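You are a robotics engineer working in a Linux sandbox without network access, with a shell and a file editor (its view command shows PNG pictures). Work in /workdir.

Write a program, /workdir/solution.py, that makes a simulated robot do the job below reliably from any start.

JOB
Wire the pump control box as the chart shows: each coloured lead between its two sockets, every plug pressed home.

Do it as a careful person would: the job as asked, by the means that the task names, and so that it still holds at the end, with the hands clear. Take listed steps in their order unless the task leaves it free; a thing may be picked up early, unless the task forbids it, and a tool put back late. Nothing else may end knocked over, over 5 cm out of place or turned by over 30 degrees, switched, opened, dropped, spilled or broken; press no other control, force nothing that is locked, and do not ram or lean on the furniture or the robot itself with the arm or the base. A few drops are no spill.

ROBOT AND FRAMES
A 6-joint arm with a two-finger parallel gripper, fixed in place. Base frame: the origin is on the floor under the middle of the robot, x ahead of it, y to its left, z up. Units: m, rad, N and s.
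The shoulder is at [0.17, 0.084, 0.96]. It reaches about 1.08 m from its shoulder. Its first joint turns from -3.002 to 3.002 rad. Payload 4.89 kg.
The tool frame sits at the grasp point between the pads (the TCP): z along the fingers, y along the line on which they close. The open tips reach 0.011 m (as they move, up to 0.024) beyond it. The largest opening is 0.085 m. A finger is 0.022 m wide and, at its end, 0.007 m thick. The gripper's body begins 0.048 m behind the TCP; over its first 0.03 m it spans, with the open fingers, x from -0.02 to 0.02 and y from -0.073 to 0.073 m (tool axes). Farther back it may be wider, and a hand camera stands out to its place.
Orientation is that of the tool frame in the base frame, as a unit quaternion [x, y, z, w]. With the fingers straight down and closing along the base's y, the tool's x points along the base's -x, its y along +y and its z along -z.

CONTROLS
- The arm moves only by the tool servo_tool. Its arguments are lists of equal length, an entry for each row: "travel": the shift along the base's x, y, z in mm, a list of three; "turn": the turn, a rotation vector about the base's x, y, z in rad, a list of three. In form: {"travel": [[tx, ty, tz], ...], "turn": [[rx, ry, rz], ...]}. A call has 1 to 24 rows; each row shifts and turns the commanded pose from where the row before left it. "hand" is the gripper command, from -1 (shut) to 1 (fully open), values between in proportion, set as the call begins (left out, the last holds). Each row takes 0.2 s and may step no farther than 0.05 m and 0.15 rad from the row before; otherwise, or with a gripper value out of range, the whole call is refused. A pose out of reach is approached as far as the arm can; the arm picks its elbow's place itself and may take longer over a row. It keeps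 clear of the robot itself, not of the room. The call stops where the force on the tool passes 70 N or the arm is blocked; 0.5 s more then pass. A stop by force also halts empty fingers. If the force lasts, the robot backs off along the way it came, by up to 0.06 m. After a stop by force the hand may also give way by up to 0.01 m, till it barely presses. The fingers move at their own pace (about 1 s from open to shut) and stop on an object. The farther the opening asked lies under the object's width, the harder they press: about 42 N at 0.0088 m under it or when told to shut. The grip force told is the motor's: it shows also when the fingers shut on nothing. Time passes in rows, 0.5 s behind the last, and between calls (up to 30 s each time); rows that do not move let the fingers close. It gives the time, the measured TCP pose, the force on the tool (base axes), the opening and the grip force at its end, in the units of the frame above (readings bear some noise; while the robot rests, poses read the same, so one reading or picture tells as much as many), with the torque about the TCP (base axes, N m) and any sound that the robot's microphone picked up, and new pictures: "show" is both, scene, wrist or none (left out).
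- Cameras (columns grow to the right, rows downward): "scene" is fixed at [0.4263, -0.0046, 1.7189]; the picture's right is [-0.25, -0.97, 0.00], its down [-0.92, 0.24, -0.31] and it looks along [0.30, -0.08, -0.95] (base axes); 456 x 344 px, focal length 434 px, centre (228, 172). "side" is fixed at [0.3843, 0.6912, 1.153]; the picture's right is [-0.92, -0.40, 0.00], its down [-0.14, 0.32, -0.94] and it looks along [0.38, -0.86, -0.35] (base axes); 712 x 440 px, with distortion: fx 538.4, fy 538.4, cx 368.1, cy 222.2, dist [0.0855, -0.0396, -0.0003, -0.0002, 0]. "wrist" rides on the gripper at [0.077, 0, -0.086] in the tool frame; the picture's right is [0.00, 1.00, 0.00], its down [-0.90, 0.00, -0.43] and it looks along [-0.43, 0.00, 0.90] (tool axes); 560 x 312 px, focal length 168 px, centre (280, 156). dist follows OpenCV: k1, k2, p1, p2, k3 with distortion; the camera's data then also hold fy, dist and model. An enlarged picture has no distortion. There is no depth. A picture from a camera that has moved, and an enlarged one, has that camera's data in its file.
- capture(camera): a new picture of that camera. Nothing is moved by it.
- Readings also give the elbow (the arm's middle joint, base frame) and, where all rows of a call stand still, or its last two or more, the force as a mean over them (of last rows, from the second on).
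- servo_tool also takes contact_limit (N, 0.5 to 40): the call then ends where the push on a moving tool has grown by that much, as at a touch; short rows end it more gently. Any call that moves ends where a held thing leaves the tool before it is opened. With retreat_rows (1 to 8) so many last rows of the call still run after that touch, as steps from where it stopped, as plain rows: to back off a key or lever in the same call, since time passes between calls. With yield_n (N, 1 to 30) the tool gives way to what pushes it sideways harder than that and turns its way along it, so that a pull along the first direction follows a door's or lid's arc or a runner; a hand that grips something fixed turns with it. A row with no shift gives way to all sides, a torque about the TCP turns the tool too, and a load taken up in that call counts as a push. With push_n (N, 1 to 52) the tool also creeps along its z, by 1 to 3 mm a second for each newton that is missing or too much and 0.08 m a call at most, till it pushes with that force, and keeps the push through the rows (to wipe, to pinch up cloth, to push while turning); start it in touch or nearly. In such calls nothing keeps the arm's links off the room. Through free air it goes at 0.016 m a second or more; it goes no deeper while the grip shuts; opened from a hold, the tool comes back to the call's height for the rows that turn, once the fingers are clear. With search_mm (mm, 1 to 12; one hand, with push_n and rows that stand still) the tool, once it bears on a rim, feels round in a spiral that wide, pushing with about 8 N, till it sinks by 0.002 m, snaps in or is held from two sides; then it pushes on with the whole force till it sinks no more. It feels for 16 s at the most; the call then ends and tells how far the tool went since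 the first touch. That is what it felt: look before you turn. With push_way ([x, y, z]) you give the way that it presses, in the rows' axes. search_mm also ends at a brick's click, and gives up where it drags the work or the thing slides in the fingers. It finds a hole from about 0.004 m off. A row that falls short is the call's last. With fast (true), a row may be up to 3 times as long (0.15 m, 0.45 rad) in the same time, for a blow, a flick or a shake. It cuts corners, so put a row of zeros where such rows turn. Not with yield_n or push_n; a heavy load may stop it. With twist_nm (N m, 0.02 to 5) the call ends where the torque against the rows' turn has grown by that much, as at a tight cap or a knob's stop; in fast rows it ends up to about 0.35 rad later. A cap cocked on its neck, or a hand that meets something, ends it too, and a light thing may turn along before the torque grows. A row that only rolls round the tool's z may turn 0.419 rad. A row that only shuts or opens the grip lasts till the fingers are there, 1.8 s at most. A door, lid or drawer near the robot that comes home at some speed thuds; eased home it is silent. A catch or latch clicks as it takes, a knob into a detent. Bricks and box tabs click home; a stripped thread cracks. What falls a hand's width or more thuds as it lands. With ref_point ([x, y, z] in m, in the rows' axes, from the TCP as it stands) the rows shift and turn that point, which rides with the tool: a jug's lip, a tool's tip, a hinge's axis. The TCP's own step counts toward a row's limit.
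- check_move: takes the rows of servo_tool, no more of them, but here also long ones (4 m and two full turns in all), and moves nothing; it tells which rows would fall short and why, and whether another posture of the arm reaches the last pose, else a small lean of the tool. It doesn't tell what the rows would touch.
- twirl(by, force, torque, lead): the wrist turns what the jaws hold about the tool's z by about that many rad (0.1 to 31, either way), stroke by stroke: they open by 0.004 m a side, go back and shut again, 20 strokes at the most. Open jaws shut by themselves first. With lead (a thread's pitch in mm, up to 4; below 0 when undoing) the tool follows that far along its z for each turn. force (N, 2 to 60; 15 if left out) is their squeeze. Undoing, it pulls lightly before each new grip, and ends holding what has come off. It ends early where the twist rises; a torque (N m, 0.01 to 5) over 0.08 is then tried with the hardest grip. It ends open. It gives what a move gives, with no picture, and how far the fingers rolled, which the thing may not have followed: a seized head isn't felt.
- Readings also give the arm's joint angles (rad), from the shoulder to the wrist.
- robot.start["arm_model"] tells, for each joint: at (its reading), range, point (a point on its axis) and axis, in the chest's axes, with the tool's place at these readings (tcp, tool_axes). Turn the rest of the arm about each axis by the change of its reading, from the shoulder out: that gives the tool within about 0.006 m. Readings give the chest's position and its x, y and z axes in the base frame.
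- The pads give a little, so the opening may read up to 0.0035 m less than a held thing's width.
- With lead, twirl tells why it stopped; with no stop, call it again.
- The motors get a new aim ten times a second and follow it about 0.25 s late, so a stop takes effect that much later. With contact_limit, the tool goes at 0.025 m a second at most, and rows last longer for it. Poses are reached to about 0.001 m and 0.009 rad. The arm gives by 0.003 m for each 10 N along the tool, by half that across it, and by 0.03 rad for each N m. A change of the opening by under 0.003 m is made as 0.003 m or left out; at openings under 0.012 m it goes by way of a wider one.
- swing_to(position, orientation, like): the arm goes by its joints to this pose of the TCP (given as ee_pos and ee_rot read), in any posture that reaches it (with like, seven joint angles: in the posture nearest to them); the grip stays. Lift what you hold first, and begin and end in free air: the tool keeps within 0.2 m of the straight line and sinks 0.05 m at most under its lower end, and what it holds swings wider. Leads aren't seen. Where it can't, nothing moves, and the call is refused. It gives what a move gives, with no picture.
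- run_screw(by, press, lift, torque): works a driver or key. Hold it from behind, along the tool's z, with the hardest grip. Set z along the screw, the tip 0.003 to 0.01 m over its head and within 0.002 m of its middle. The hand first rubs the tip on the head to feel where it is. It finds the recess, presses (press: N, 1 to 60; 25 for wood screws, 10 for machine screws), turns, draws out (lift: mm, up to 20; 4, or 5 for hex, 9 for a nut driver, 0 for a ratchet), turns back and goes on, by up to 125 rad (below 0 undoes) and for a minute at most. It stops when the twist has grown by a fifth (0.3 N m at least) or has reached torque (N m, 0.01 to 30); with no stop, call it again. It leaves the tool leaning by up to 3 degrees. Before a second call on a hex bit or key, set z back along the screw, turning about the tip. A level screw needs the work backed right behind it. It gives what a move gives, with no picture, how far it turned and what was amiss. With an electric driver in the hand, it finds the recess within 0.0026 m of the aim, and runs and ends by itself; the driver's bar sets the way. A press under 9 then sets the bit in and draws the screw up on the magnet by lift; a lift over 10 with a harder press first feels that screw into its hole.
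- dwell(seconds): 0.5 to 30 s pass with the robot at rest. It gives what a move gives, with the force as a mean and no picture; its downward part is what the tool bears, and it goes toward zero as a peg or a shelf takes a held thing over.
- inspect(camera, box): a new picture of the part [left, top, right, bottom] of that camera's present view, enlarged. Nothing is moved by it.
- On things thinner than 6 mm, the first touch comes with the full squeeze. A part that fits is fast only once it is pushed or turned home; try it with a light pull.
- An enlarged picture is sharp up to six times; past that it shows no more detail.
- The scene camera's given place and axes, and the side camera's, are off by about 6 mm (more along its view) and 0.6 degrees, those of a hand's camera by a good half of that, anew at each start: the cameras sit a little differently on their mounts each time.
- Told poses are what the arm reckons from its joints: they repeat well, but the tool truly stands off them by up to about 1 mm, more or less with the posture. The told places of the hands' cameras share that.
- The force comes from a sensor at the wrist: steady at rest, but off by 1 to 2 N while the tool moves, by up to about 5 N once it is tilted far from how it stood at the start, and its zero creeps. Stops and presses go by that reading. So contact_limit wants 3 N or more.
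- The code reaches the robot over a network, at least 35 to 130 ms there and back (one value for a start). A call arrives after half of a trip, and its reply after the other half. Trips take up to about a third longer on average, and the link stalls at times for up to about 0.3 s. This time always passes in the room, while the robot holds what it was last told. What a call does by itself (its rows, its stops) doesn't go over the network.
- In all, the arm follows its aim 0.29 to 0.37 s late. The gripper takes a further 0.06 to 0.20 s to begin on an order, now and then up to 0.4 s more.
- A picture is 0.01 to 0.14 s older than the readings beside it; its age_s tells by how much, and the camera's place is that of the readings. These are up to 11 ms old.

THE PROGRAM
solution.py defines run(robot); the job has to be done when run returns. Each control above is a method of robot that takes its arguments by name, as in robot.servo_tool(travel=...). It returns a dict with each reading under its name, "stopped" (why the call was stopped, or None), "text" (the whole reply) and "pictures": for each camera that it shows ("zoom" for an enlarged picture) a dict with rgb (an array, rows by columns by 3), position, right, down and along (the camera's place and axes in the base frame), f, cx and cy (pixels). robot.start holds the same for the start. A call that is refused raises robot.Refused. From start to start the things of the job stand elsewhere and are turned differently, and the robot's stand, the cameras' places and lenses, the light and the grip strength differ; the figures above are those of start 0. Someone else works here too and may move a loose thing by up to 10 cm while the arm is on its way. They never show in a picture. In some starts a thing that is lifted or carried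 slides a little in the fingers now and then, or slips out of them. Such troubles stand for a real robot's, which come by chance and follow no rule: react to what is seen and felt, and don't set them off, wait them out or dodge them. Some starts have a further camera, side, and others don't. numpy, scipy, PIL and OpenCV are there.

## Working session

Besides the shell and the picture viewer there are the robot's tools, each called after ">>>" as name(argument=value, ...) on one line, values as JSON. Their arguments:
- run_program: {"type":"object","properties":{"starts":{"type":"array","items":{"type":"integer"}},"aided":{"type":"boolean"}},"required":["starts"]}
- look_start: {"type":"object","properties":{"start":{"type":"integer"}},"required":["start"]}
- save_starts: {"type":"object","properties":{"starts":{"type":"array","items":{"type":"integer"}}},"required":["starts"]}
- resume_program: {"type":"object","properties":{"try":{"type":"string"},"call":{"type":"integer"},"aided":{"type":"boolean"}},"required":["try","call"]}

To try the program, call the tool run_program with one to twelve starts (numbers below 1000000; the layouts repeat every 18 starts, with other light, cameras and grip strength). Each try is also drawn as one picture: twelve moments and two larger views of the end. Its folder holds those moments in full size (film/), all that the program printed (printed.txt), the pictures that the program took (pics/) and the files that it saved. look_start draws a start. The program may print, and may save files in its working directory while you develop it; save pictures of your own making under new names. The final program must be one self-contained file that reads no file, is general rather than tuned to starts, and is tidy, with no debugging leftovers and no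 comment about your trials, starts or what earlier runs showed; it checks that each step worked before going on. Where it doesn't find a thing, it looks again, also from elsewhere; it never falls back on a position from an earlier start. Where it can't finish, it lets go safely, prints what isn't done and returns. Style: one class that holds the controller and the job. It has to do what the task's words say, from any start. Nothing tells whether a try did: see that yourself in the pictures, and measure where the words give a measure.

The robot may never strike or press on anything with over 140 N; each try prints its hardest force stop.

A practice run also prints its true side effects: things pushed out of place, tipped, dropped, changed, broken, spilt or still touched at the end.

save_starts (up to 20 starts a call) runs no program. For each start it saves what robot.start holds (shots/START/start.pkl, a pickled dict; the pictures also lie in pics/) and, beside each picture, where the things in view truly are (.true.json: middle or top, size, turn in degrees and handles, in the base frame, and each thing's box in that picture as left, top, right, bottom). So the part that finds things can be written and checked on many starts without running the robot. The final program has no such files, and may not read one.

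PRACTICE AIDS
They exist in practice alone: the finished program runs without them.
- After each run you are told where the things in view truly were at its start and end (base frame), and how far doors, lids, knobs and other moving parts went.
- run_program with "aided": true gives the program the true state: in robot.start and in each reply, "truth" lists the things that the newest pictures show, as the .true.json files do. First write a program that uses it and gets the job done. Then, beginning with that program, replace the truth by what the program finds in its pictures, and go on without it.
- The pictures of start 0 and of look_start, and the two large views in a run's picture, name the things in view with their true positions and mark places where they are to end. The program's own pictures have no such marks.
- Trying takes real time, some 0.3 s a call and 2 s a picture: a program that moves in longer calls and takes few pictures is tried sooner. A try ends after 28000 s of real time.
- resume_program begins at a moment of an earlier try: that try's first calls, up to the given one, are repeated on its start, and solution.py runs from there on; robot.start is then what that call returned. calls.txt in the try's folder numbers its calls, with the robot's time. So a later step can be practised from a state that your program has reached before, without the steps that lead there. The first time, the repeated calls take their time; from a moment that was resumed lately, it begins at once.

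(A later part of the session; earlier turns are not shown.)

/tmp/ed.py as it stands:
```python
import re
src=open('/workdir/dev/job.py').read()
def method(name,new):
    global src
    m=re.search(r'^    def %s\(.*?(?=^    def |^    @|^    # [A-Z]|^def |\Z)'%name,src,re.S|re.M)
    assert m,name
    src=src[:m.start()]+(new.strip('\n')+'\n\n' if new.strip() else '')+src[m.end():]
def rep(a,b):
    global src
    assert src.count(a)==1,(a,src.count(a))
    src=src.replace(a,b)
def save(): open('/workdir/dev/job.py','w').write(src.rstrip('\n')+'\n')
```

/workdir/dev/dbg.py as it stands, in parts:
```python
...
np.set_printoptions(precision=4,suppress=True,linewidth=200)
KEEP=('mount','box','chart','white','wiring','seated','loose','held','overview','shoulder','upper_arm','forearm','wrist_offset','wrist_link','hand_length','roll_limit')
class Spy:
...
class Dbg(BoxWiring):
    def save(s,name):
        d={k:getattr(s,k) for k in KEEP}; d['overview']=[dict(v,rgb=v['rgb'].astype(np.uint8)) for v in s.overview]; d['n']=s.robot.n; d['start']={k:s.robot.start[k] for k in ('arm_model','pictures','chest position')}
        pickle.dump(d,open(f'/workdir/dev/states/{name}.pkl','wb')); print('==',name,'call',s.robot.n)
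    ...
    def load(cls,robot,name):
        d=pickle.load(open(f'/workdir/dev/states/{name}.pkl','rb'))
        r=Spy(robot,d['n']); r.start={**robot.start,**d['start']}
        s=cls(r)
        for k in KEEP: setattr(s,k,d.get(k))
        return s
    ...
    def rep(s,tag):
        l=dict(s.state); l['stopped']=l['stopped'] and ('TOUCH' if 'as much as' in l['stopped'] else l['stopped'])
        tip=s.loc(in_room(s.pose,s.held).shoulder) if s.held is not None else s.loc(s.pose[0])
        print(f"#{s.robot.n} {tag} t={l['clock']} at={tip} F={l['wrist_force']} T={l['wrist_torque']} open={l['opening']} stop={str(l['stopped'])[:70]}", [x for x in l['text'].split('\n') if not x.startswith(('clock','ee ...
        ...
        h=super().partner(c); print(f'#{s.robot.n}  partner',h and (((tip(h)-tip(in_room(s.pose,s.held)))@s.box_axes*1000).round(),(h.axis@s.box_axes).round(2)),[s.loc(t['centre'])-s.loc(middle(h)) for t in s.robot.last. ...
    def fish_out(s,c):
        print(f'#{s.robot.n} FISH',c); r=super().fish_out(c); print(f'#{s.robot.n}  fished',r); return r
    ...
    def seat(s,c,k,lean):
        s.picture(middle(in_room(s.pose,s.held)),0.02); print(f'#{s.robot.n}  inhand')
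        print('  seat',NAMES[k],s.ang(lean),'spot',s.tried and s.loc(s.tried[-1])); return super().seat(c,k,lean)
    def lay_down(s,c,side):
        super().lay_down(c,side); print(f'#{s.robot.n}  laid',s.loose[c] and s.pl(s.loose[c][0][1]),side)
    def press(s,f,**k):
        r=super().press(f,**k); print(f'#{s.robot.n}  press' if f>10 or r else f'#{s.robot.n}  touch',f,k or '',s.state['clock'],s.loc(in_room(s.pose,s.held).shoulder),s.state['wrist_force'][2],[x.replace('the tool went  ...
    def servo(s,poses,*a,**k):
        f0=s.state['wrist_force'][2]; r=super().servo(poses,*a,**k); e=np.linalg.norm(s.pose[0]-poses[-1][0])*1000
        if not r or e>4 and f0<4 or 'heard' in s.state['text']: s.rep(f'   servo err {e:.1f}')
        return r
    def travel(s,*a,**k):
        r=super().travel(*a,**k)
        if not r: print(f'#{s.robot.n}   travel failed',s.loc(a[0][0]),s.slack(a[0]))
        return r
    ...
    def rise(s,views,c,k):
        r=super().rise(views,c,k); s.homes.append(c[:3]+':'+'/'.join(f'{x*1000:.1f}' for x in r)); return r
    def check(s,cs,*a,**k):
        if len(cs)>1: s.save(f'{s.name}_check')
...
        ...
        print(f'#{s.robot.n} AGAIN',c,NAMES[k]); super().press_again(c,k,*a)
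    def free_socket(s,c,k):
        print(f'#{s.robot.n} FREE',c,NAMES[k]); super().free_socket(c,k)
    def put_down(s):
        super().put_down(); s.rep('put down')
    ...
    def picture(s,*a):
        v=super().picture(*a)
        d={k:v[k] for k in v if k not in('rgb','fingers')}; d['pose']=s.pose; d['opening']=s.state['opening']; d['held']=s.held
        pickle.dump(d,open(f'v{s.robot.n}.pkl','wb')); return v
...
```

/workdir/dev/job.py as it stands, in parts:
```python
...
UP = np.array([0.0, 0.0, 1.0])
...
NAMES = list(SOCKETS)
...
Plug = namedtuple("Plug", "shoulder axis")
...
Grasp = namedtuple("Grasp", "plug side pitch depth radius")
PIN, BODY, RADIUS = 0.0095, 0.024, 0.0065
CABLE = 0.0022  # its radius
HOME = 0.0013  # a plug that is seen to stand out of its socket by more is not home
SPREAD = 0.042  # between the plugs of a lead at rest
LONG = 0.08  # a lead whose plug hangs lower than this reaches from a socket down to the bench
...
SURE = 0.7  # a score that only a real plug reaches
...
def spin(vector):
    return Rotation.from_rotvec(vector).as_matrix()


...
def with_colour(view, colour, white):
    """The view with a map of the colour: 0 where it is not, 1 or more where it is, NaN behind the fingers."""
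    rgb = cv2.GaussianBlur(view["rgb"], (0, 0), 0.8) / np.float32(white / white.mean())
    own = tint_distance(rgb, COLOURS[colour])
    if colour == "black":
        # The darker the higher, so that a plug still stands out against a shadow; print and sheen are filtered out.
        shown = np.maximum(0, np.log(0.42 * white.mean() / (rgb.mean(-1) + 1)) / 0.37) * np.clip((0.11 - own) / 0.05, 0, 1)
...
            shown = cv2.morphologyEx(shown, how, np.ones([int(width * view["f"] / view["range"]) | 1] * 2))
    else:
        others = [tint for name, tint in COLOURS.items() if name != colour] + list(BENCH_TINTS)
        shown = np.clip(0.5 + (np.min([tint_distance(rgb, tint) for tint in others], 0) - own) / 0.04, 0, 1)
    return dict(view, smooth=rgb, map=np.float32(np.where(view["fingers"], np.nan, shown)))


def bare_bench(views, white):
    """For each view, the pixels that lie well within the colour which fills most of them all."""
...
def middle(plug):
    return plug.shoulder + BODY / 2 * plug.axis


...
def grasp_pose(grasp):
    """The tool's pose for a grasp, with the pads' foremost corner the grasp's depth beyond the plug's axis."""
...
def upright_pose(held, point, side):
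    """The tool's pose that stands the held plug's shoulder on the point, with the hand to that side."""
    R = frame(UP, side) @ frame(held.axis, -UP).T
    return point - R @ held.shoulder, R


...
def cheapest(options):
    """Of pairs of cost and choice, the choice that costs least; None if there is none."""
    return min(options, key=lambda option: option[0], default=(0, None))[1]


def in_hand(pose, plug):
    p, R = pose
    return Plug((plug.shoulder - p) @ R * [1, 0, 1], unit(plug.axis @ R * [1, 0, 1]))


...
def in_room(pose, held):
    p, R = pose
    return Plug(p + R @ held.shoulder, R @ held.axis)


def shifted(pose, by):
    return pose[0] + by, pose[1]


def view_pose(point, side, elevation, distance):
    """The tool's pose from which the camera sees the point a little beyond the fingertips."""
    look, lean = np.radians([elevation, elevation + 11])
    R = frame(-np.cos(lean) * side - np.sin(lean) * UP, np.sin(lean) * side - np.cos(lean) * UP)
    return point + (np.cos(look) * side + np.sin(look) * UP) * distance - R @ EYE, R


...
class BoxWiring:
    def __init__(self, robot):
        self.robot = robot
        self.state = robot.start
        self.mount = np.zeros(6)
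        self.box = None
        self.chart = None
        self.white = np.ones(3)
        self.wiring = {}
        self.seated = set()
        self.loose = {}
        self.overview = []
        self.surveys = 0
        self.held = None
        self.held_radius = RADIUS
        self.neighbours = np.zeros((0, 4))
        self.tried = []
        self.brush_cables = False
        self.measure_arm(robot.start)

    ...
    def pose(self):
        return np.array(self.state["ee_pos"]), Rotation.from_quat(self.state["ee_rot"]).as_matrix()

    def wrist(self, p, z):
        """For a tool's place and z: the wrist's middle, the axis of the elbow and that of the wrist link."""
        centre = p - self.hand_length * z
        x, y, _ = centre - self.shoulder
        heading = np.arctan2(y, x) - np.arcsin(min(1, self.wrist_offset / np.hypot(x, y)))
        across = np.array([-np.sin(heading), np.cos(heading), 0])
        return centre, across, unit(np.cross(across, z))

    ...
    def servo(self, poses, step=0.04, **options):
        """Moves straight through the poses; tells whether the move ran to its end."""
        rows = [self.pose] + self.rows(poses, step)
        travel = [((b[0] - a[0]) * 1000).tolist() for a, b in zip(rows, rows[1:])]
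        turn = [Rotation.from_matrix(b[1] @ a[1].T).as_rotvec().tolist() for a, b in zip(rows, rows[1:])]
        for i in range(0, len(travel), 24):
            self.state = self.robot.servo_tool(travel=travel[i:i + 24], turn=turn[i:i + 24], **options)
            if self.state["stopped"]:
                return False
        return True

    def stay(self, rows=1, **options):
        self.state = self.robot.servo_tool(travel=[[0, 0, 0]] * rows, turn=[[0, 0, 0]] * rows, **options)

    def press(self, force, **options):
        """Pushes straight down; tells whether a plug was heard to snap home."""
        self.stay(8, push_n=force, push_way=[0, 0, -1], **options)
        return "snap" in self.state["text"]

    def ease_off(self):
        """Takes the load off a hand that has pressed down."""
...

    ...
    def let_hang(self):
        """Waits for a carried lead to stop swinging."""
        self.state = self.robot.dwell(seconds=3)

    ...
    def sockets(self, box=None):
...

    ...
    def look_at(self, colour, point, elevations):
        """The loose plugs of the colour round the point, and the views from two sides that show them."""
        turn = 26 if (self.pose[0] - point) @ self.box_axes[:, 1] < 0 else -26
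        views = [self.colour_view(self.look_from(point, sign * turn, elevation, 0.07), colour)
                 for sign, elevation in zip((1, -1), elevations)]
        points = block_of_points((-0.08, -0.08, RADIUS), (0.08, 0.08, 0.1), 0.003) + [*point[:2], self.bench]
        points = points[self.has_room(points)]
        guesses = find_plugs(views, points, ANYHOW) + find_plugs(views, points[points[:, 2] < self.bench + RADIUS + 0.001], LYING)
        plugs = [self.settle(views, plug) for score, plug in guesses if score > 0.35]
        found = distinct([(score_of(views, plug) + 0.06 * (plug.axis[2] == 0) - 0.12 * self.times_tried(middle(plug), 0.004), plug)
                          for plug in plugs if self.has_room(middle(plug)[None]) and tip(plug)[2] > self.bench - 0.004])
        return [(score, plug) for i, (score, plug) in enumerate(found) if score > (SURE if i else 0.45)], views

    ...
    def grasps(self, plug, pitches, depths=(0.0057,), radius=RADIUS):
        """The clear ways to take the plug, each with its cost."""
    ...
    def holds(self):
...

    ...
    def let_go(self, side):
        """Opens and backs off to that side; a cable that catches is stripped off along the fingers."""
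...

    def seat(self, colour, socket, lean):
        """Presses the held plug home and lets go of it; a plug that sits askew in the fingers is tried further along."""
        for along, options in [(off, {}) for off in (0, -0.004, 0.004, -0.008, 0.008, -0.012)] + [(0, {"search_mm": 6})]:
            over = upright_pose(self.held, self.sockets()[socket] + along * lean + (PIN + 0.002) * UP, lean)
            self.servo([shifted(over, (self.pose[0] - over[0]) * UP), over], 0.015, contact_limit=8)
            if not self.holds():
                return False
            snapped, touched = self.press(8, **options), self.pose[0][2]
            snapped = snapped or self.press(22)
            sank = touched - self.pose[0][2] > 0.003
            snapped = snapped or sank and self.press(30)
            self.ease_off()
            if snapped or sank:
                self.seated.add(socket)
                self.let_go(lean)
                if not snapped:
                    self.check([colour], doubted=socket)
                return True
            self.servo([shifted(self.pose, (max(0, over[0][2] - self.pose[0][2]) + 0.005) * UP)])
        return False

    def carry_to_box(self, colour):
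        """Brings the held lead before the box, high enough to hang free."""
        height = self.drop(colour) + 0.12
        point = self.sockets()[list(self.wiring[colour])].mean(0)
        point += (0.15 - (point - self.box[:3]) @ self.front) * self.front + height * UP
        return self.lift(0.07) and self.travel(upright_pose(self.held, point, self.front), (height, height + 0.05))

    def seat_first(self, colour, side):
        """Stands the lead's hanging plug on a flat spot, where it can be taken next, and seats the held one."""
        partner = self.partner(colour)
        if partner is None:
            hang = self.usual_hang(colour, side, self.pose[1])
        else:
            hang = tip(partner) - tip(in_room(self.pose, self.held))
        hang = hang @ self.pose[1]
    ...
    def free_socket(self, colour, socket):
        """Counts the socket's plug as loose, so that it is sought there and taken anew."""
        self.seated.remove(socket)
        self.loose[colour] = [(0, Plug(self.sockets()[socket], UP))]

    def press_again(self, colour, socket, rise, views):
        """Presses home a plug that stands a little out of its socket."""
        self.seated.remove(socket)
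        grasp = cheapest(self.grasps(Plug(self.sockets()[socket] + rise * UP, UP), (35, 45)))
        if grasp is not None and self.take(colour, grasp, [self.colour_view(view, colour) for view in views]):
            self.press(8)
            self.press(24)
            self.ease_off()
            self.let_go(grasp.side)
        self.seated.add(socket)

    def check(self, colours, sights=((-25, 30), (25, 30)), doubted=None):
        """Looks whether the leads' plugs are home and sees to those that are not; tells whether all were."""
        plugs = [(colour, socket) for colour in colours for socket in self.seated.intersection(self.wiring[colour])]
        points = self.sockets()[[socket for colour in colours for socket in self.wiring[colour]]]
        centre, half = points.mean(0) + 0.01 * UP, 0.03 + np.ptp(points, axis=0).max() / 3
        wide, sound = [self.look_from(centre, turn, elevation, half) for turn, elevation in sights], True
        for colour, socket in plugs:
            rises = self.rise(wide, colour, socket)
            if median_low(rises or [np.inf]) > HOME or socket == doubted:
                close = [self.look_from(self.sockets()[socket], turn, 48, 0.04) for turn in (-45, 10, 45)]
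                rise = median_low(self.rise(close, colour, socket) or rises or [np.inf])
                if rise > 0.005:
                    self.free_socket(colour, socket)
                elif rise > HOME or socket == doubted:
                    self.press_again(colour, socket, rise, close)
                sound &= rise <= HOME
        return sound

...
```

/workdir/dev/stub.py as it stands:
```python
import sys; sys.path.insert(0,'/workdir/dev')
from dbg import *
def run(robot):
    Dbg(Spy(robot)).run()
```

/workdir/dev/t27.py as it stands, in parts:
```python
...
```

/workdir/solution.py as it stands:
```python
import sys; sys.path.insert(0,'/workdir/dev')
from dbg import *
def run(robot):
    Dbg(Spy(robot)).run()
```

```bash
cd /workdir; cat > /tmp/e1.py <<'E'
exec(open('/tmp/ed.py').read())
rep('''        for how, width in ((cv2.MORPH_OPEN, 0.0018), (cv2.MORPH_CLOSE, 0.005)):
            shown = cv2.morphologyEx(shown, how, np.ones([int(width * view["f"] / view["range"]) | 1] * 2))
    else:
''','''        filters = (cv2.MORPH_OPEN, 0.0018), (cv2.MORPH_CLOSE, 0.005)
    else:
''')
rep('''- own) / 0.04, 0, 1)
''','''- own) / 0.04, 0, 1)
        filters = (cv2.MORPH_CLOSE, 0.003),
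    for how, width in filters:
        shown = cv2.morphologyEx(shown, how, np.ones([int(width * view["f"] / view["range"]) | 1] * 2))
''')
rep('''(SURE if i else 0.45)''','''(0.8 if i else 0.45)''')
rep('''        self.seated = set()
''','''        self.seated = set()
        self.latched = set()
''')
rep('''    def wrist(self, p, z):''','''    def note(self, reply):
        """Keeps a call's readings; once a plug is heard to pop out, no earlier snap counts as proof."""
        self.state = reply
        if "pop" in reply["text"]:
            self.latched.clear()

    def wrist(self, p, z):''')
rep('''self.state = self.robot.servo_tool(travel=travel[i:i + 24], turn=turn[i:i + 24], **options)''','''self.note(self.robot.servo_tool(travel=travel[i:i + 24], turn=turn[i:i + 24], **options))''')
rep('''self.state = self.robot.servo_tool(travel=[[0, 0, 0]] * rows, turn=[[0, 0, 0]] * rows, **options)''','''self.note(self.robot.servo_tool(travel=[[0, 0, 0]] * rows, turn=[[0, 0, 0]] * rows, **options))''')
rep('''self.state = self.robot.dwell(seconds=3)''','''self.note(self.robot.dwell(seconds=3))''')
rep('''    def press(self, force, **options):
        """Pushes straight down; tells whether a plug was heard to snap home."""
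        self.stay(8, push_n=force, push_way=[0, 0, -1], **options)
        return "snap" in self.state["text"]
''','''    def press(self, socket, force, **options):
        """Pushes straight down, unless the socket's plug has already snapped home, and listens for that."""
        if socket not in self.latched:
            self.stay(8, push_n=force, push_way=[0, 0, -1], **options)
            if "snap" in self.state["text"]:
                self.latched.add(socket)
''')
rep('''def view_pose(point''','''def turned(pose, by, about):
    return about + spin(by) @ (pose[0] - about), spin(by) @ pose[1]


def view_pose(point''')
method('seat','''
    def seat(self, colour, socket, lean):
        """Presses the held plug home and lets go of it; one that has slid in the fingers is first felt into the hole."""
        point, level = self.sockets()[socket], np.inf
        probes = [(along / 1000, {}) for along in (0, -3, 3, -6, 6, -9, -12)] + [(0, {"search_mm": 6})]
        for along, options in probes:
            over = upright_pose(self.held, point + along * lean + (PIN + 0.003) * UP, lean)
            self.servo([shifted(over, (self.pose[0] - over[0]) * UP), over], 0.015, contact_limit=8)
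            if not self.holds():
                return False
            self.press(socket, 8, **options)
            if self.pose[0][2] < level - 0.0007 or options:
                if self.push_home(socket, np.cross(lean, UP) * along / 0.035):
                    self.seated.add(socket)
                    self.let_go(lean)
                    if socket not in self.latched:
                        self.check([colour], doubted=socket)
                    return True
            level = min(level, self.pose[0][2])
            self.ease_off()
            self.servo([shifted(self.pose, (max(0, over[0][2] - self.pose[0][2]) + 0.004) * UP)])
        return False

    def push_home(self, socket, righting):
        """Turns the plug upright about the socket's mouth and presses; tells whether it went in."""
        if righting.any():
            self.servo([turned(self.pose, righting, self.sockets()[socket])])
        touched = self.pose[0][2]
        self.press(socket, 22)
        if socket not in self.latched and touched - self.pose[0][2] < 0.002:
            return False
        self.press(socket, 30)
        self.ease_off()
        return True
''')
rep('''        self.seated.remove(socket)
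        self.loose[colour] = [(0, Plug(self.sockets()[socket], UP))]''','''        self.seated.remove(socket)
        self.latched.discard(socket)
        self.loose[colour] = [(0, Plug(self.sockets()[socket], UP))]''')
rep('''        self.seated.remove(socket)
        grasp = cheapest(self.grasps(Plug''','''        self.free_socket(colour, socket)
        grasp = cheapest(self.grasps(Plug''')
rep('''            self.press(8)
            self.press(24)
''','''            for force in (8, 22, 30):
                self.press(socket, force)
''')
rep('''            rises = self.rise(wide, colour, socket)
            if median_low(rises or [np.inf]) > HOME or socket == doubted:''','''            rises, allowed = self.rise(wide, colour, socket), 0.003 if socket in self.latched else 0.0013
            if median_low(rises or [np.inf]) > allowed or socket == doubted:''')
rep('''elif rise > HOME or''','''elif rise > allowed or''')
rep('''rise <= HOME''','''rise <= allowed''')
rep('''HOME = 0.0013  # a plug that is seen to stand out of its socket by more is not home
''','')
save()
E
python3 /tmp/e1.py
python3 - <<'E'
s=open('/workdir/dev/dbg.py').read()
s=s.replace("""    def press(s,f,**k):
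        r=super().press(f,**k);""","""    def press(s,sock,f,**k):
        if sock in s.latched: return
        super().press(sock,f,**k); r=sock in s.latched;""")
s=s.replace("        s.picture(middle(in_room(s.pose,s.held)),0.02); print(f'#{s.robot.n}  inhand')\n","        s.disturb()\n")
s=s.replace("    def fish_out(s,c):","    def disturb(s): pass\n    def fish_out(s,c):")
s=s.replace("KEEP=('mount',","KEEP=('latched','mount',").replace("setattr(s,k,d.get(k))","setattr(s,k,d.get(k,getattr(s,k)))")
s=s.replace("""    def free_socket(s,c,k):
        print(f'#{s.robot.n} FREE',c,NAMES[k]);""","""    def free_socket(s,c,k):
        if sys._getframe(1).f_code.co_name!='press_again': print(f'#{s.robot.n} FREE',c,NAMES[k])
       """)
s+='''
class Askew(Dbg):
    """believes the plug to sit otherwise than it does"""
    errors=[(17,0),(0,3),(10,0),(24,0),(-10,0),(17,-2),(0,-4),(20,2),(-17,0),(14,0),(0,5),(8,2),(28,0),(17,0)]
    def disturb(s):
        if not s.errors: return
        t,d=s.errors[0]; s.errors=s.errors[1:]; h=s.held; a=spin([0,-np.radians(t),0])@h.axis
        s.held=Plug(middle(h)-BODY/2*a+np.cross([0,1,0],h.axis)*d/1000,a); print('  ASKEW',t,d)
'''
open('/workdir/dev/dbg.py','w').write(s)
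E
sed 's/Dbg(/Askew(/' dev/stub.py > solution.py; cd dev; python3 -c "
from dbg import *
h=in_hand(grasp_pose(Grasp(Plug(np.zeros(3),UP),np.array([1.,0,0]),35,0.0057,RADIUS)),Plug(np.zeros(3),UP)); print(h, np.degrees(np.arctan2(-h.axis[0],-h.axis[2])))
a=spin([0,-np.radians(17),0])@h.axis; print(np.degrees(np.arctan2(-a[0],-a[2])))"; python3 t27.py | cut -c1-300
```

```text
Plug(shoulder=array([0.0026, 0.    , 0.0335]), axis=array([-0.5736,  0.    , -0.8192])) 34.99999999997308
17.99999999997308
23s4 0.98 0.97 (0.75) (0.72) | 23s5 1.00 1.00 (0.73) (0.70) | 24s11 0.96 (0.82) (0.69) (0.66) | 24s13 0.99 0.99 (0.70) (0.66) | 24s14 0.98 0.96 (0.65) (0.65) | 24s8 0.95 0.93 (0.76) (0.69) | 25s12 0.97 0.95 (0.68) (0.67) | 25s15 0.99 0.99 (0.71) (0.70) | 25s16 1.00 0.99 (0.68) (0.67) | 25s17 0.82 0.
```

>>> run_program(starts=[6,3])

```text
start 6: the program ran to its end; ended at 1782 s after 994 calls; force stops 0; side effects: none; picture: runs/031_start6/film.png
truly, at the start (base frame, m): brown lead middle [0.795, 0.319, 0.743]; brown plug middle [0.844, 0.277, 0.746], turned 31.0 degrees; brown plug middle [0.808, 0.256, 0.746], turned 31.0 degrees; red lead middle [0.714, 0.311, 0.743]; red plug middle [0.754, 0.261, 0.746], turned 19.0 degrees; red plug middle [0.714, 0.248, 0.746], turned 19.0 degrees; blue lead middle [0.66, 0.354, 0.743]; blue plug middle [0.673, 0.29, 0.746], turned -7.0 degrees; blue plug middle [0.631, 0.294, 0.746], turned -7.0 degrees; green lead middle [0.511, 0.281, 0.742]; green plug middle [0.557, 0.197, 0.746], turned 16.0 degrees; green plug middle [0.517, 0.186, 0.746], turned 16.0 degrees; black lead middle [0.853, -0.238, 0.743]; black plug middle [0.833, -0.178, 0.746], turned 38.0 degrees; black plug middle [0.8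, -0.203, 0.746], turned 38.0 degrees; orange lead middle [0.739, -0.241, 0.743]
truly, at the end (base frame, m): brown lead middle [0.779, 0.119, 0.854]; brown plug middle [0.774, 0.092, 0.794], turned -151.0 degrees; brown plug middle [0.772, 0.146, 0.794], turned -172.0 degrees; red lead middle [0.778, 0.03, 0.853]; red plug middle [0.773, 0.006, 0.794], turned -157.0 degrees; red plug middle [0.773, 0.054, 0.794], turned -156.0 degrees; blue lead middle [0.71, 0.11, 0.855]; blue plug middle [0.693, 0.076, 0.794], turned -179.0 degrees; blue plug middle [0.715, 0.146, 0.794], turned 172.0 degrees; green lead middle [0.668, 0.032, 0.853]; green plug middle [0.652, -0.086, 0.794], turned -97.0 degrees; green plug middle [0.659, 0.146, 0.794], turned 127.0 degrees; black lead middle [0.775, -0.06, 0.854]; black plug middle [0.772, -0.032, 0.794], turned 28.0 degrees; black plug middle [0.777, -0.086, 0.794], turned 37.0 degrees; orange lead middle [0.724, -0.042, 0.855]
looks 34 surveys 2 presses 44 laid 5 take-fails 1 no-partner 0 freed 6 again 1 pops 0 servo 6 travel 0
#993 CHECK True  All leads are wired as the chart shows.

start 3: the program ran to its end; ended at 5748 s after 3145 calls; force stops 1, the hardest at 70 N; side effects: none; picture: runs/031_start3/film.png
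truly, at the start (base frame, m): brown lead middle [0.802, 0.291, 0.743]; brown plug middle [0.815, 0.229, 0.746], turned -8.0 degrees; brown plug middle [0.773, 0.234, 0.746], turned -8.0 degrees; red lead middle [0.769, 0.226, 0.743]; red plug middle [0.763, 0.163, 0.746], turned -25.0 degrees; red plug middle [0.725, 0.181, 0.746], turned -25.0 degrees; blue lead middle [0.631, 0.26, 0.743]; blue plug middle [0.653, 0.198, 0.746], turned 1.0 degrees; blue plug middle [0.611, 0.197, 0.746], turned 1.0 degrees; green lead middle [0.497, 0.25, 0.742]; green plug middle [0.517, 0.157, 0.746], turned -1.0 degrees; green plug middle [0.475, 0.157, 0.746], turned -1.0 degrees; black lead middle [0.859, -0.291, 0.743]; black plug middle [0.848, -0.228, 0.746], turned 29.0 degrees; black plug middle [0.811, -0.248, 0.746], turned 29.0 degrees; orange lead middle [0.719, -0.298, 0.743]
truly, at the end (base frame, m): brown lead middle [0.73, 0.056, 0.851]; brown plug middle [0.723, 0.041, 0.794], turned -159.0 degrees; brown plug middle [0.721, 0.095, 0.794], turned -158.0 degrees; red lead middle [0.723, 0.004, 0.825]; red plug middle [0.723, 0.004, 0.794], turned -122.0 degrees; red plug middle [0.722, -0.045, 0.795], turned -45.0 degrees; blue lead middle [0.661, 0.057, 0.849]; blue plug middle [0.643, 0.026, 0.794], turned -176.0 degrees; blue plug middle [0.665, 0.096, 0.794], turned 173.0 degrees; green lead middle [0.618, -0.019, 0.838]; green plug middle [0.601, -0.136, 0.794], turned -83.0 degrees; green plug middle [0.609, 0.096, 0.794], turned 108.0 degrees; black lead middle [0.719, -0.116, 0.824]; black plug middle [0.716, -0.07, 0.791], turned 149.0 degrees; black plug middle [0.727, -0.137, 0.795], turned -3.0 degrees; orange lead middle [0.687, -0.098, 0.824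]
looks 311 surveys 34 presses 63 laid 10 take-fails 19 no-partner 11 freed 23 again 5 pops 11 servo 40 travel 1
#1356 CHECK Fals #2270 CHECK Fals #3144 CHECK True Not done: no plug is home in overload OUT.
```

```bash
cd /workdir; ls dev | head -80; wc -l dev/job.py; cat dev/lg.sh; cat solution.py; cat dev/dbg.py
```

```text
__pycache__
core.py
dbg.py
job.py
job_v1.py
job_v2.py
job_v3.py
job_v4.py
last.sh
lg.sh
lib.py
m1.png
m2.png
mont.py
odd.py
pk.py
plugs.py
rs.sh
states
stub.py
t1.py
t10.py
t11.py
t12.py
t13.py
t14.py
t15.py
t16.py
t17.py
t18.py
t19.py
t2.py
t20.py
t21.py
t22.py
t23.py
t24.py
t25.py
t26.py
t27.py
t28.py
t29.py
t3.py
t30.py
t4.py
t5.py
t6.py
t7.py
t8.py
t9.py
vis.py
1344 dev/job.py
#!/bin/bash
# compact log
sed -E 's/array| T=\[[^]]*\]|heard: | \[\]$//g; s/ +/ /g; s/\[ /[/g; s/\. / /g; s/\.\]/]/g; s/survey.*/survey/' /workdir/runs/$1*/log.txt | grep -v "touch 8\|inhand" | cut -c1-${W:-140}
import sys; sys.path.insert(0,'/workdir/dev')
from dbg import *
def run(robot):
    Askew(Spy(robot)).run()
import sys,pickle,time,os
sys.path.insert(0,'/workdir/dev')
from job import *
import job
np.set_printoptions(precision=4,suppress=True,linewidth=200)
KEEP=('latched','mount','box','chart','white','wiring','seated','loose','held','overview','shoulder','upper_arm','forearm','wrist_offset','wrist_link','hand_length','roll_limit')
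class Spy:
    """counts calls"""
    def __init__(s,r,n=0): s.r=r; s.n=n; s.start=r.start; s.Refused=r.Refused
    def __getattr__(s,k):
        f=getattr(s.r,k)
        def g(**kw):
            s.n+=1; s.last=f(**kw); return s.last
        return g
class Dbg(BoxWiring):
    def save(s,name):
        d={k:getattr(s,k) for k in KEEP}; d['overview']=[dict(v,rgb=v['rgb'].astype(np.uint8)) for v in s.overview]; d['n']=s.robot.n; d['start']={k:s.robot.start[k] for k in ('arm_model','pictures','chest position')}
        pickle.dump(d,open(f'/workdir/dev/states/{name}.pkl','wb')); print('==',name,'call',s.robot.n)
    @classmethod
    def load(cls,robot,name):
        d=pickle.load(open(f'/workdir/dev/states/{name}.pkl','rb'))
        r=Spy(robot,d['n']); r.start={**robot.start,**d['start']}
        s=cls(r)
        for k in KEEP: setattr(s,k,d.get(k,getattr(s,k)))
        return s
    def loc(s,p): return ((np.asarray(p)-s.box[:3])@s.box_axes*1000).round(1)
    def rep(s,tag):
        l=dict(s.state); l['stopped']=l['stopped'] and ('TOUCH' if 'as much as' in l['stopped'] else l['stopped'])
        tip=s.loc(in_room(s.pose,s.held).shoulder) if s.held is not None else s.loc(s.pose[0])
        print(f"#{s.robot.n} {tag} t={l['clock']} at={tip} F={l['wrist_force']} T={l['wrist_torque']} open={l['opening']} stop={str(l['stopped'])[:70]}", [x for x in l['text'].split('\n') if not x.startswith(('clock','ee_','wrist_','opening','grip_','joint','elbow','chest','stopped'))])
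    def pl(s,p): return '(%.0f %.0f %.0f|%.2f %.2f %.2f)'%(*s.loc(p.shoulder),*(p.axis@s.box_axes))
    def ang(s,v): return round(np.degrees(np.arctan2(-(v@s.box_axes)[1],-(v@s.box_axes)[0])))
    def look_at(s,c,point,*a):
        found,views=super().look_at(c,point,*a); print(f'#{s.robot.n} look',c,s.loc(point).round(),*a,[f'{sc:.2f} {s.pl(p)}' for sc,p in found]); return found,views
    def survey(s):
        super().survey(); print(f'#{s.robot.n} survey',' '.join(c+':'+','.join(f'{sc:.2f}' for sc,p in f[:3]) for c,f in s.loose.items()))
    def take(s,c,g,v):
        r=super().take(c,g,v); print(f'#{s.robot.n}  take',r,s.loc(g.plug.shoulder).round(),g.pitch,s.ang(g.side),round(hold_depth(s.held)*1000,1) if r else '',s.state['opening']); return r
    def partner(s,c):
        h=super().partner(c); print(f'#{s.robot.n}  partner',h and (((tip(h)-tip(in_room(s.pose,s.held)))@s.box_axes*1000).round(),(h.axis@s.box_axes).round(2)),[s.loc(t['centre'])-s.loc(middle(h)) for t in s.robot.last.get('truth',[]) if h and t['name']==c+' plug']); return h
    def disturb(s): pass
    def fish_out(s,c):
        print(f'#{s.robot.n} FISH',c); r=super().fish_out(c); print(f'#{s.robot.n}  fished',r); return r
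    def cable_pieces(s,*a):
        r=super().cable_pieces(*a); print('  pieces',len(r)//2,[tuple(int(x) for x in s.loc(middle(p))) for p in r[:8:2]]); return r
    def close_on(s,g):
        r=super().close_on(g)
        if g.radius!=RADIUS: print(f'#{s.robot.n}  cable',r,s.pl(g.plug),g.pitch,g.depth,s.state['opening'])
        return r
    def leads_beside(s,*a):
        r=super().leads_beside(*a)
        if len(r): print('  beside',len(r),[round(s.gap(r,plug_balls(p))*1000) for p in a[1]])
        return r
    def seat(s,c,k,lean):
        s.disturb()
        print('  seat',NAMES[k],s.ang(lean),'spot',s.tried and s.loc(s.tried[-1])); return super().seat(c,k,lean)
    def lay_down(s,c,side):
        super().lay_down(c,side); print(f'#{s.robot.n}  laid',s.loose[c] and s.pl(s.loose[c][0][1]),side)
    def press(s,sock,f,**k):
        if sock in s.latched: return
        super().press(sock,f,**k); r=sock in s.latched; print(f'#{s.robot.n}  press' if f>10 or r else f'#{s.robot.n}  touch',f,k or '',s.state['clock'],s.loc(in_room(s.pose,s.held).shoulder),s.state['wrist_force'][2],[x.replace('the tool went since the first touch','went') for x in s.state['text'].split('\n') if x.startswith(('the tool','heard'))]); return r
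    def servo(s,poses,*a,**k):
        f0=s.state['wrist_force'][2]; r=super().servo(poses,*a,**k); e=np.linalg.norm(s.pose[0]-poses[-1][0])*1000
        if not r or e>4 and f0<4 or 'heard' in s.state['text']: s.rep(f'   servo err {e:.1f}')
        return r
    def travel(s,*a,**k):
        r=super().travel(*a,**k)
        if not r: print(f'#{s.robot.n}   travel failed',s.loc(a[0][0]),s.slack(a[0]))
        return r
    def wire(s,c):
        if s.is_wired(c): return
        s.save(f'{s.name}_{c}'); super().wire(c); print('DONE',c,s.is_wired(c),s.state['clock'])
    def rise(s,views,c,k):
        r=super().rise(views,c,k); s.homes.append(c[:3]+':'+'/'.join(f'{x*1000:.1f}' for x in r)); return r
    def check(s,cs,*a,**k):
        if len(cs)>1: s.save(f'{s.name}_check')
        s.homes=[]; r=super().check(cs,*a,**k); print(f'#{s.robot.n}','CHECK' if len(cs)>1 else ' rise',r,' '.join(s.homes)); return r
    def press_again(s,c,k,*a):
        print(f'#{s.robot.n} AGAIN',c,NAMES[k]); super().press_again(c,k,*a)
    def free_socket(s,c,k):
        if sys._getframe(1).f_code.co_name!='press_again': print(f'#{s.robot.n} FREE',c,NAMES[k])
        super().free_socket(c,k)
    def put_down(s):
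        super().put_down(); s.rep('put down')
    def run(s):
        import io,contextlib
        class Tee(io.StringIO):
            pass
        f=open('log.txt','w',buffering=1)
        with contextlib.redirect_stdout(f): super().run()
        f.close(); L=open('log.txt').read().split('\n')
        print(f"looks {sum(' look ' in l for l in L)} surveys {sum(' survey ' in l for l in L)} presses {sum(' press ' in l for l in L)} laid {sum(' laid ' in l for l in L)} take-fails {sum('take False' in l for l in L)} no-partner {sum('partner None' in l for l in L)} freed {sum(' FREE ' in l for l in L)} again {sum(' AGAIN ' in l for l in L)} pops {sum('pop' in l for l in L)} servo {sum('servo err' in l for l in L)} travel {sum('travel failed' in l for l in L)}")
        print(*[l[:16] if 'CHECK' in l else l for l in L if 'CHECK' in l or l.startswith(('All','Not'))])
    name=os.path.basename(os.getcwd())
    def picture(s,*a):
        v=super().picture(*a)
        d={k:v[k] for k in v if k not in('rgb','fingers')}; d['pose']=s.pose; d['opening']=s.state['opening']; d['held']=s.held
        pickle.dump(d,open(f'v{s.robot.n}.pkl','wb')); return v
def load_view(f,s,rng=0.27):
    import json
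    c=json.load(open(f.replace('.png','.json'))); rgb=cv2.imread(f)[:,:,::-1].astype(np.float32)
    v={'rgb':rgb,'f':c['f'],'range':rng,'centre':np.array([c['cx'],c['cy']])-0.5,'told':(np.array(c['position']),np.column_stack([c[k] for k in('right','down','along')])),'fingers':np.zeros(rgb.shape[:2],bool)}
    return mounted(v,s.mount)
def offline(name):
    class R: start={}; Refused=Exception
    R.start=pickle.load(open('/workdir/shots/0/start.pkl','rb'))
    return Dbg.load(R,name)
def overlay(v,plugs,scale=3,half=0.035,showmap=False):
    c=project(v,middle(plugs[0])); h=half*v['f']/v['range']; k=150/h*scale/2
    M=np.array([[k,0,75*scale-k*c[0]],[0,k,75*scale-k*c[1]]])
    src=np.dstack([np.nan_to_num(v['map'],nan=.4)*255]*3) if showmap else v['rgb']
    im=np.clip(cv2.warpAffine(src,M,(150*scale,150*scale),flags=cv2.INTER_CUBIC),0,255).astype(np.uint8)[:,:,::-1].copy()
    for p,col in zip(plugs,[(0,255,255),(255,0,255),(255,255,0)]*3):
        for q in np.vstack([outline_pixels(v,p.shoulder[None],p.axis[None],[0])[0,0],project(v,p.shoulder-PIN*p.axis)]): cv2.circle(im,tuple(np.int32(np.round(M@np.r_[q,1]))),1,col,-1)
    return im

def getview(run,k,s):
    import pk
    f=pk.table(run)[k]; d=os.path.dirname(f)+f'/../v{k}.pkl'
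    v=load_view(f,s)
    if os.path.exists(d):
        v.update(pickle.load(open(d,'rb'))); p,R=v['pose']; v['fingers']=covered(v,*(p+finger_corners(v['opening'])@R.T))
    return v

def resume(robot,state,colours,check=False):
    import contextlib
    s=Dbg.load(robot,state); s.state=robot.start
    if 'clock' not in s.state: s.stay()
    with open('log.txt','w',buffering=1) as f, contextlib.redirect_stdout(f):
        for c in colours: s.wire(c)
        if check: s.check(list(s.wiring),((30, 40), (0, 50), (-30, 40)))
        s.withdraw()
    print('resumed',[(c,s.is_wired(c)) for c in colours])

class Askew(Dbg):
    """believes the plug to sit otherwise than it does"""
    errors=[(17,0),(0,3),(10,0),(24,0),(-10,0),(17,-2),(0,-4),(20,2),(-17,0),(14,0),(0,5),(8,2),(28,0),(17,0)]
    def disturb(s):
        if not s.errors: return
        t,d=s.errors[0]; s.errors=s.errors[1:]; h=s.held; a=spin([0,-np.radians(t),0])@h.axis
        s.held=Plug(middle(h)-BODY/2*a+np.cross([0,1,0],h.axis)*d/1000,a); print('  ASKEW',t,d)
```

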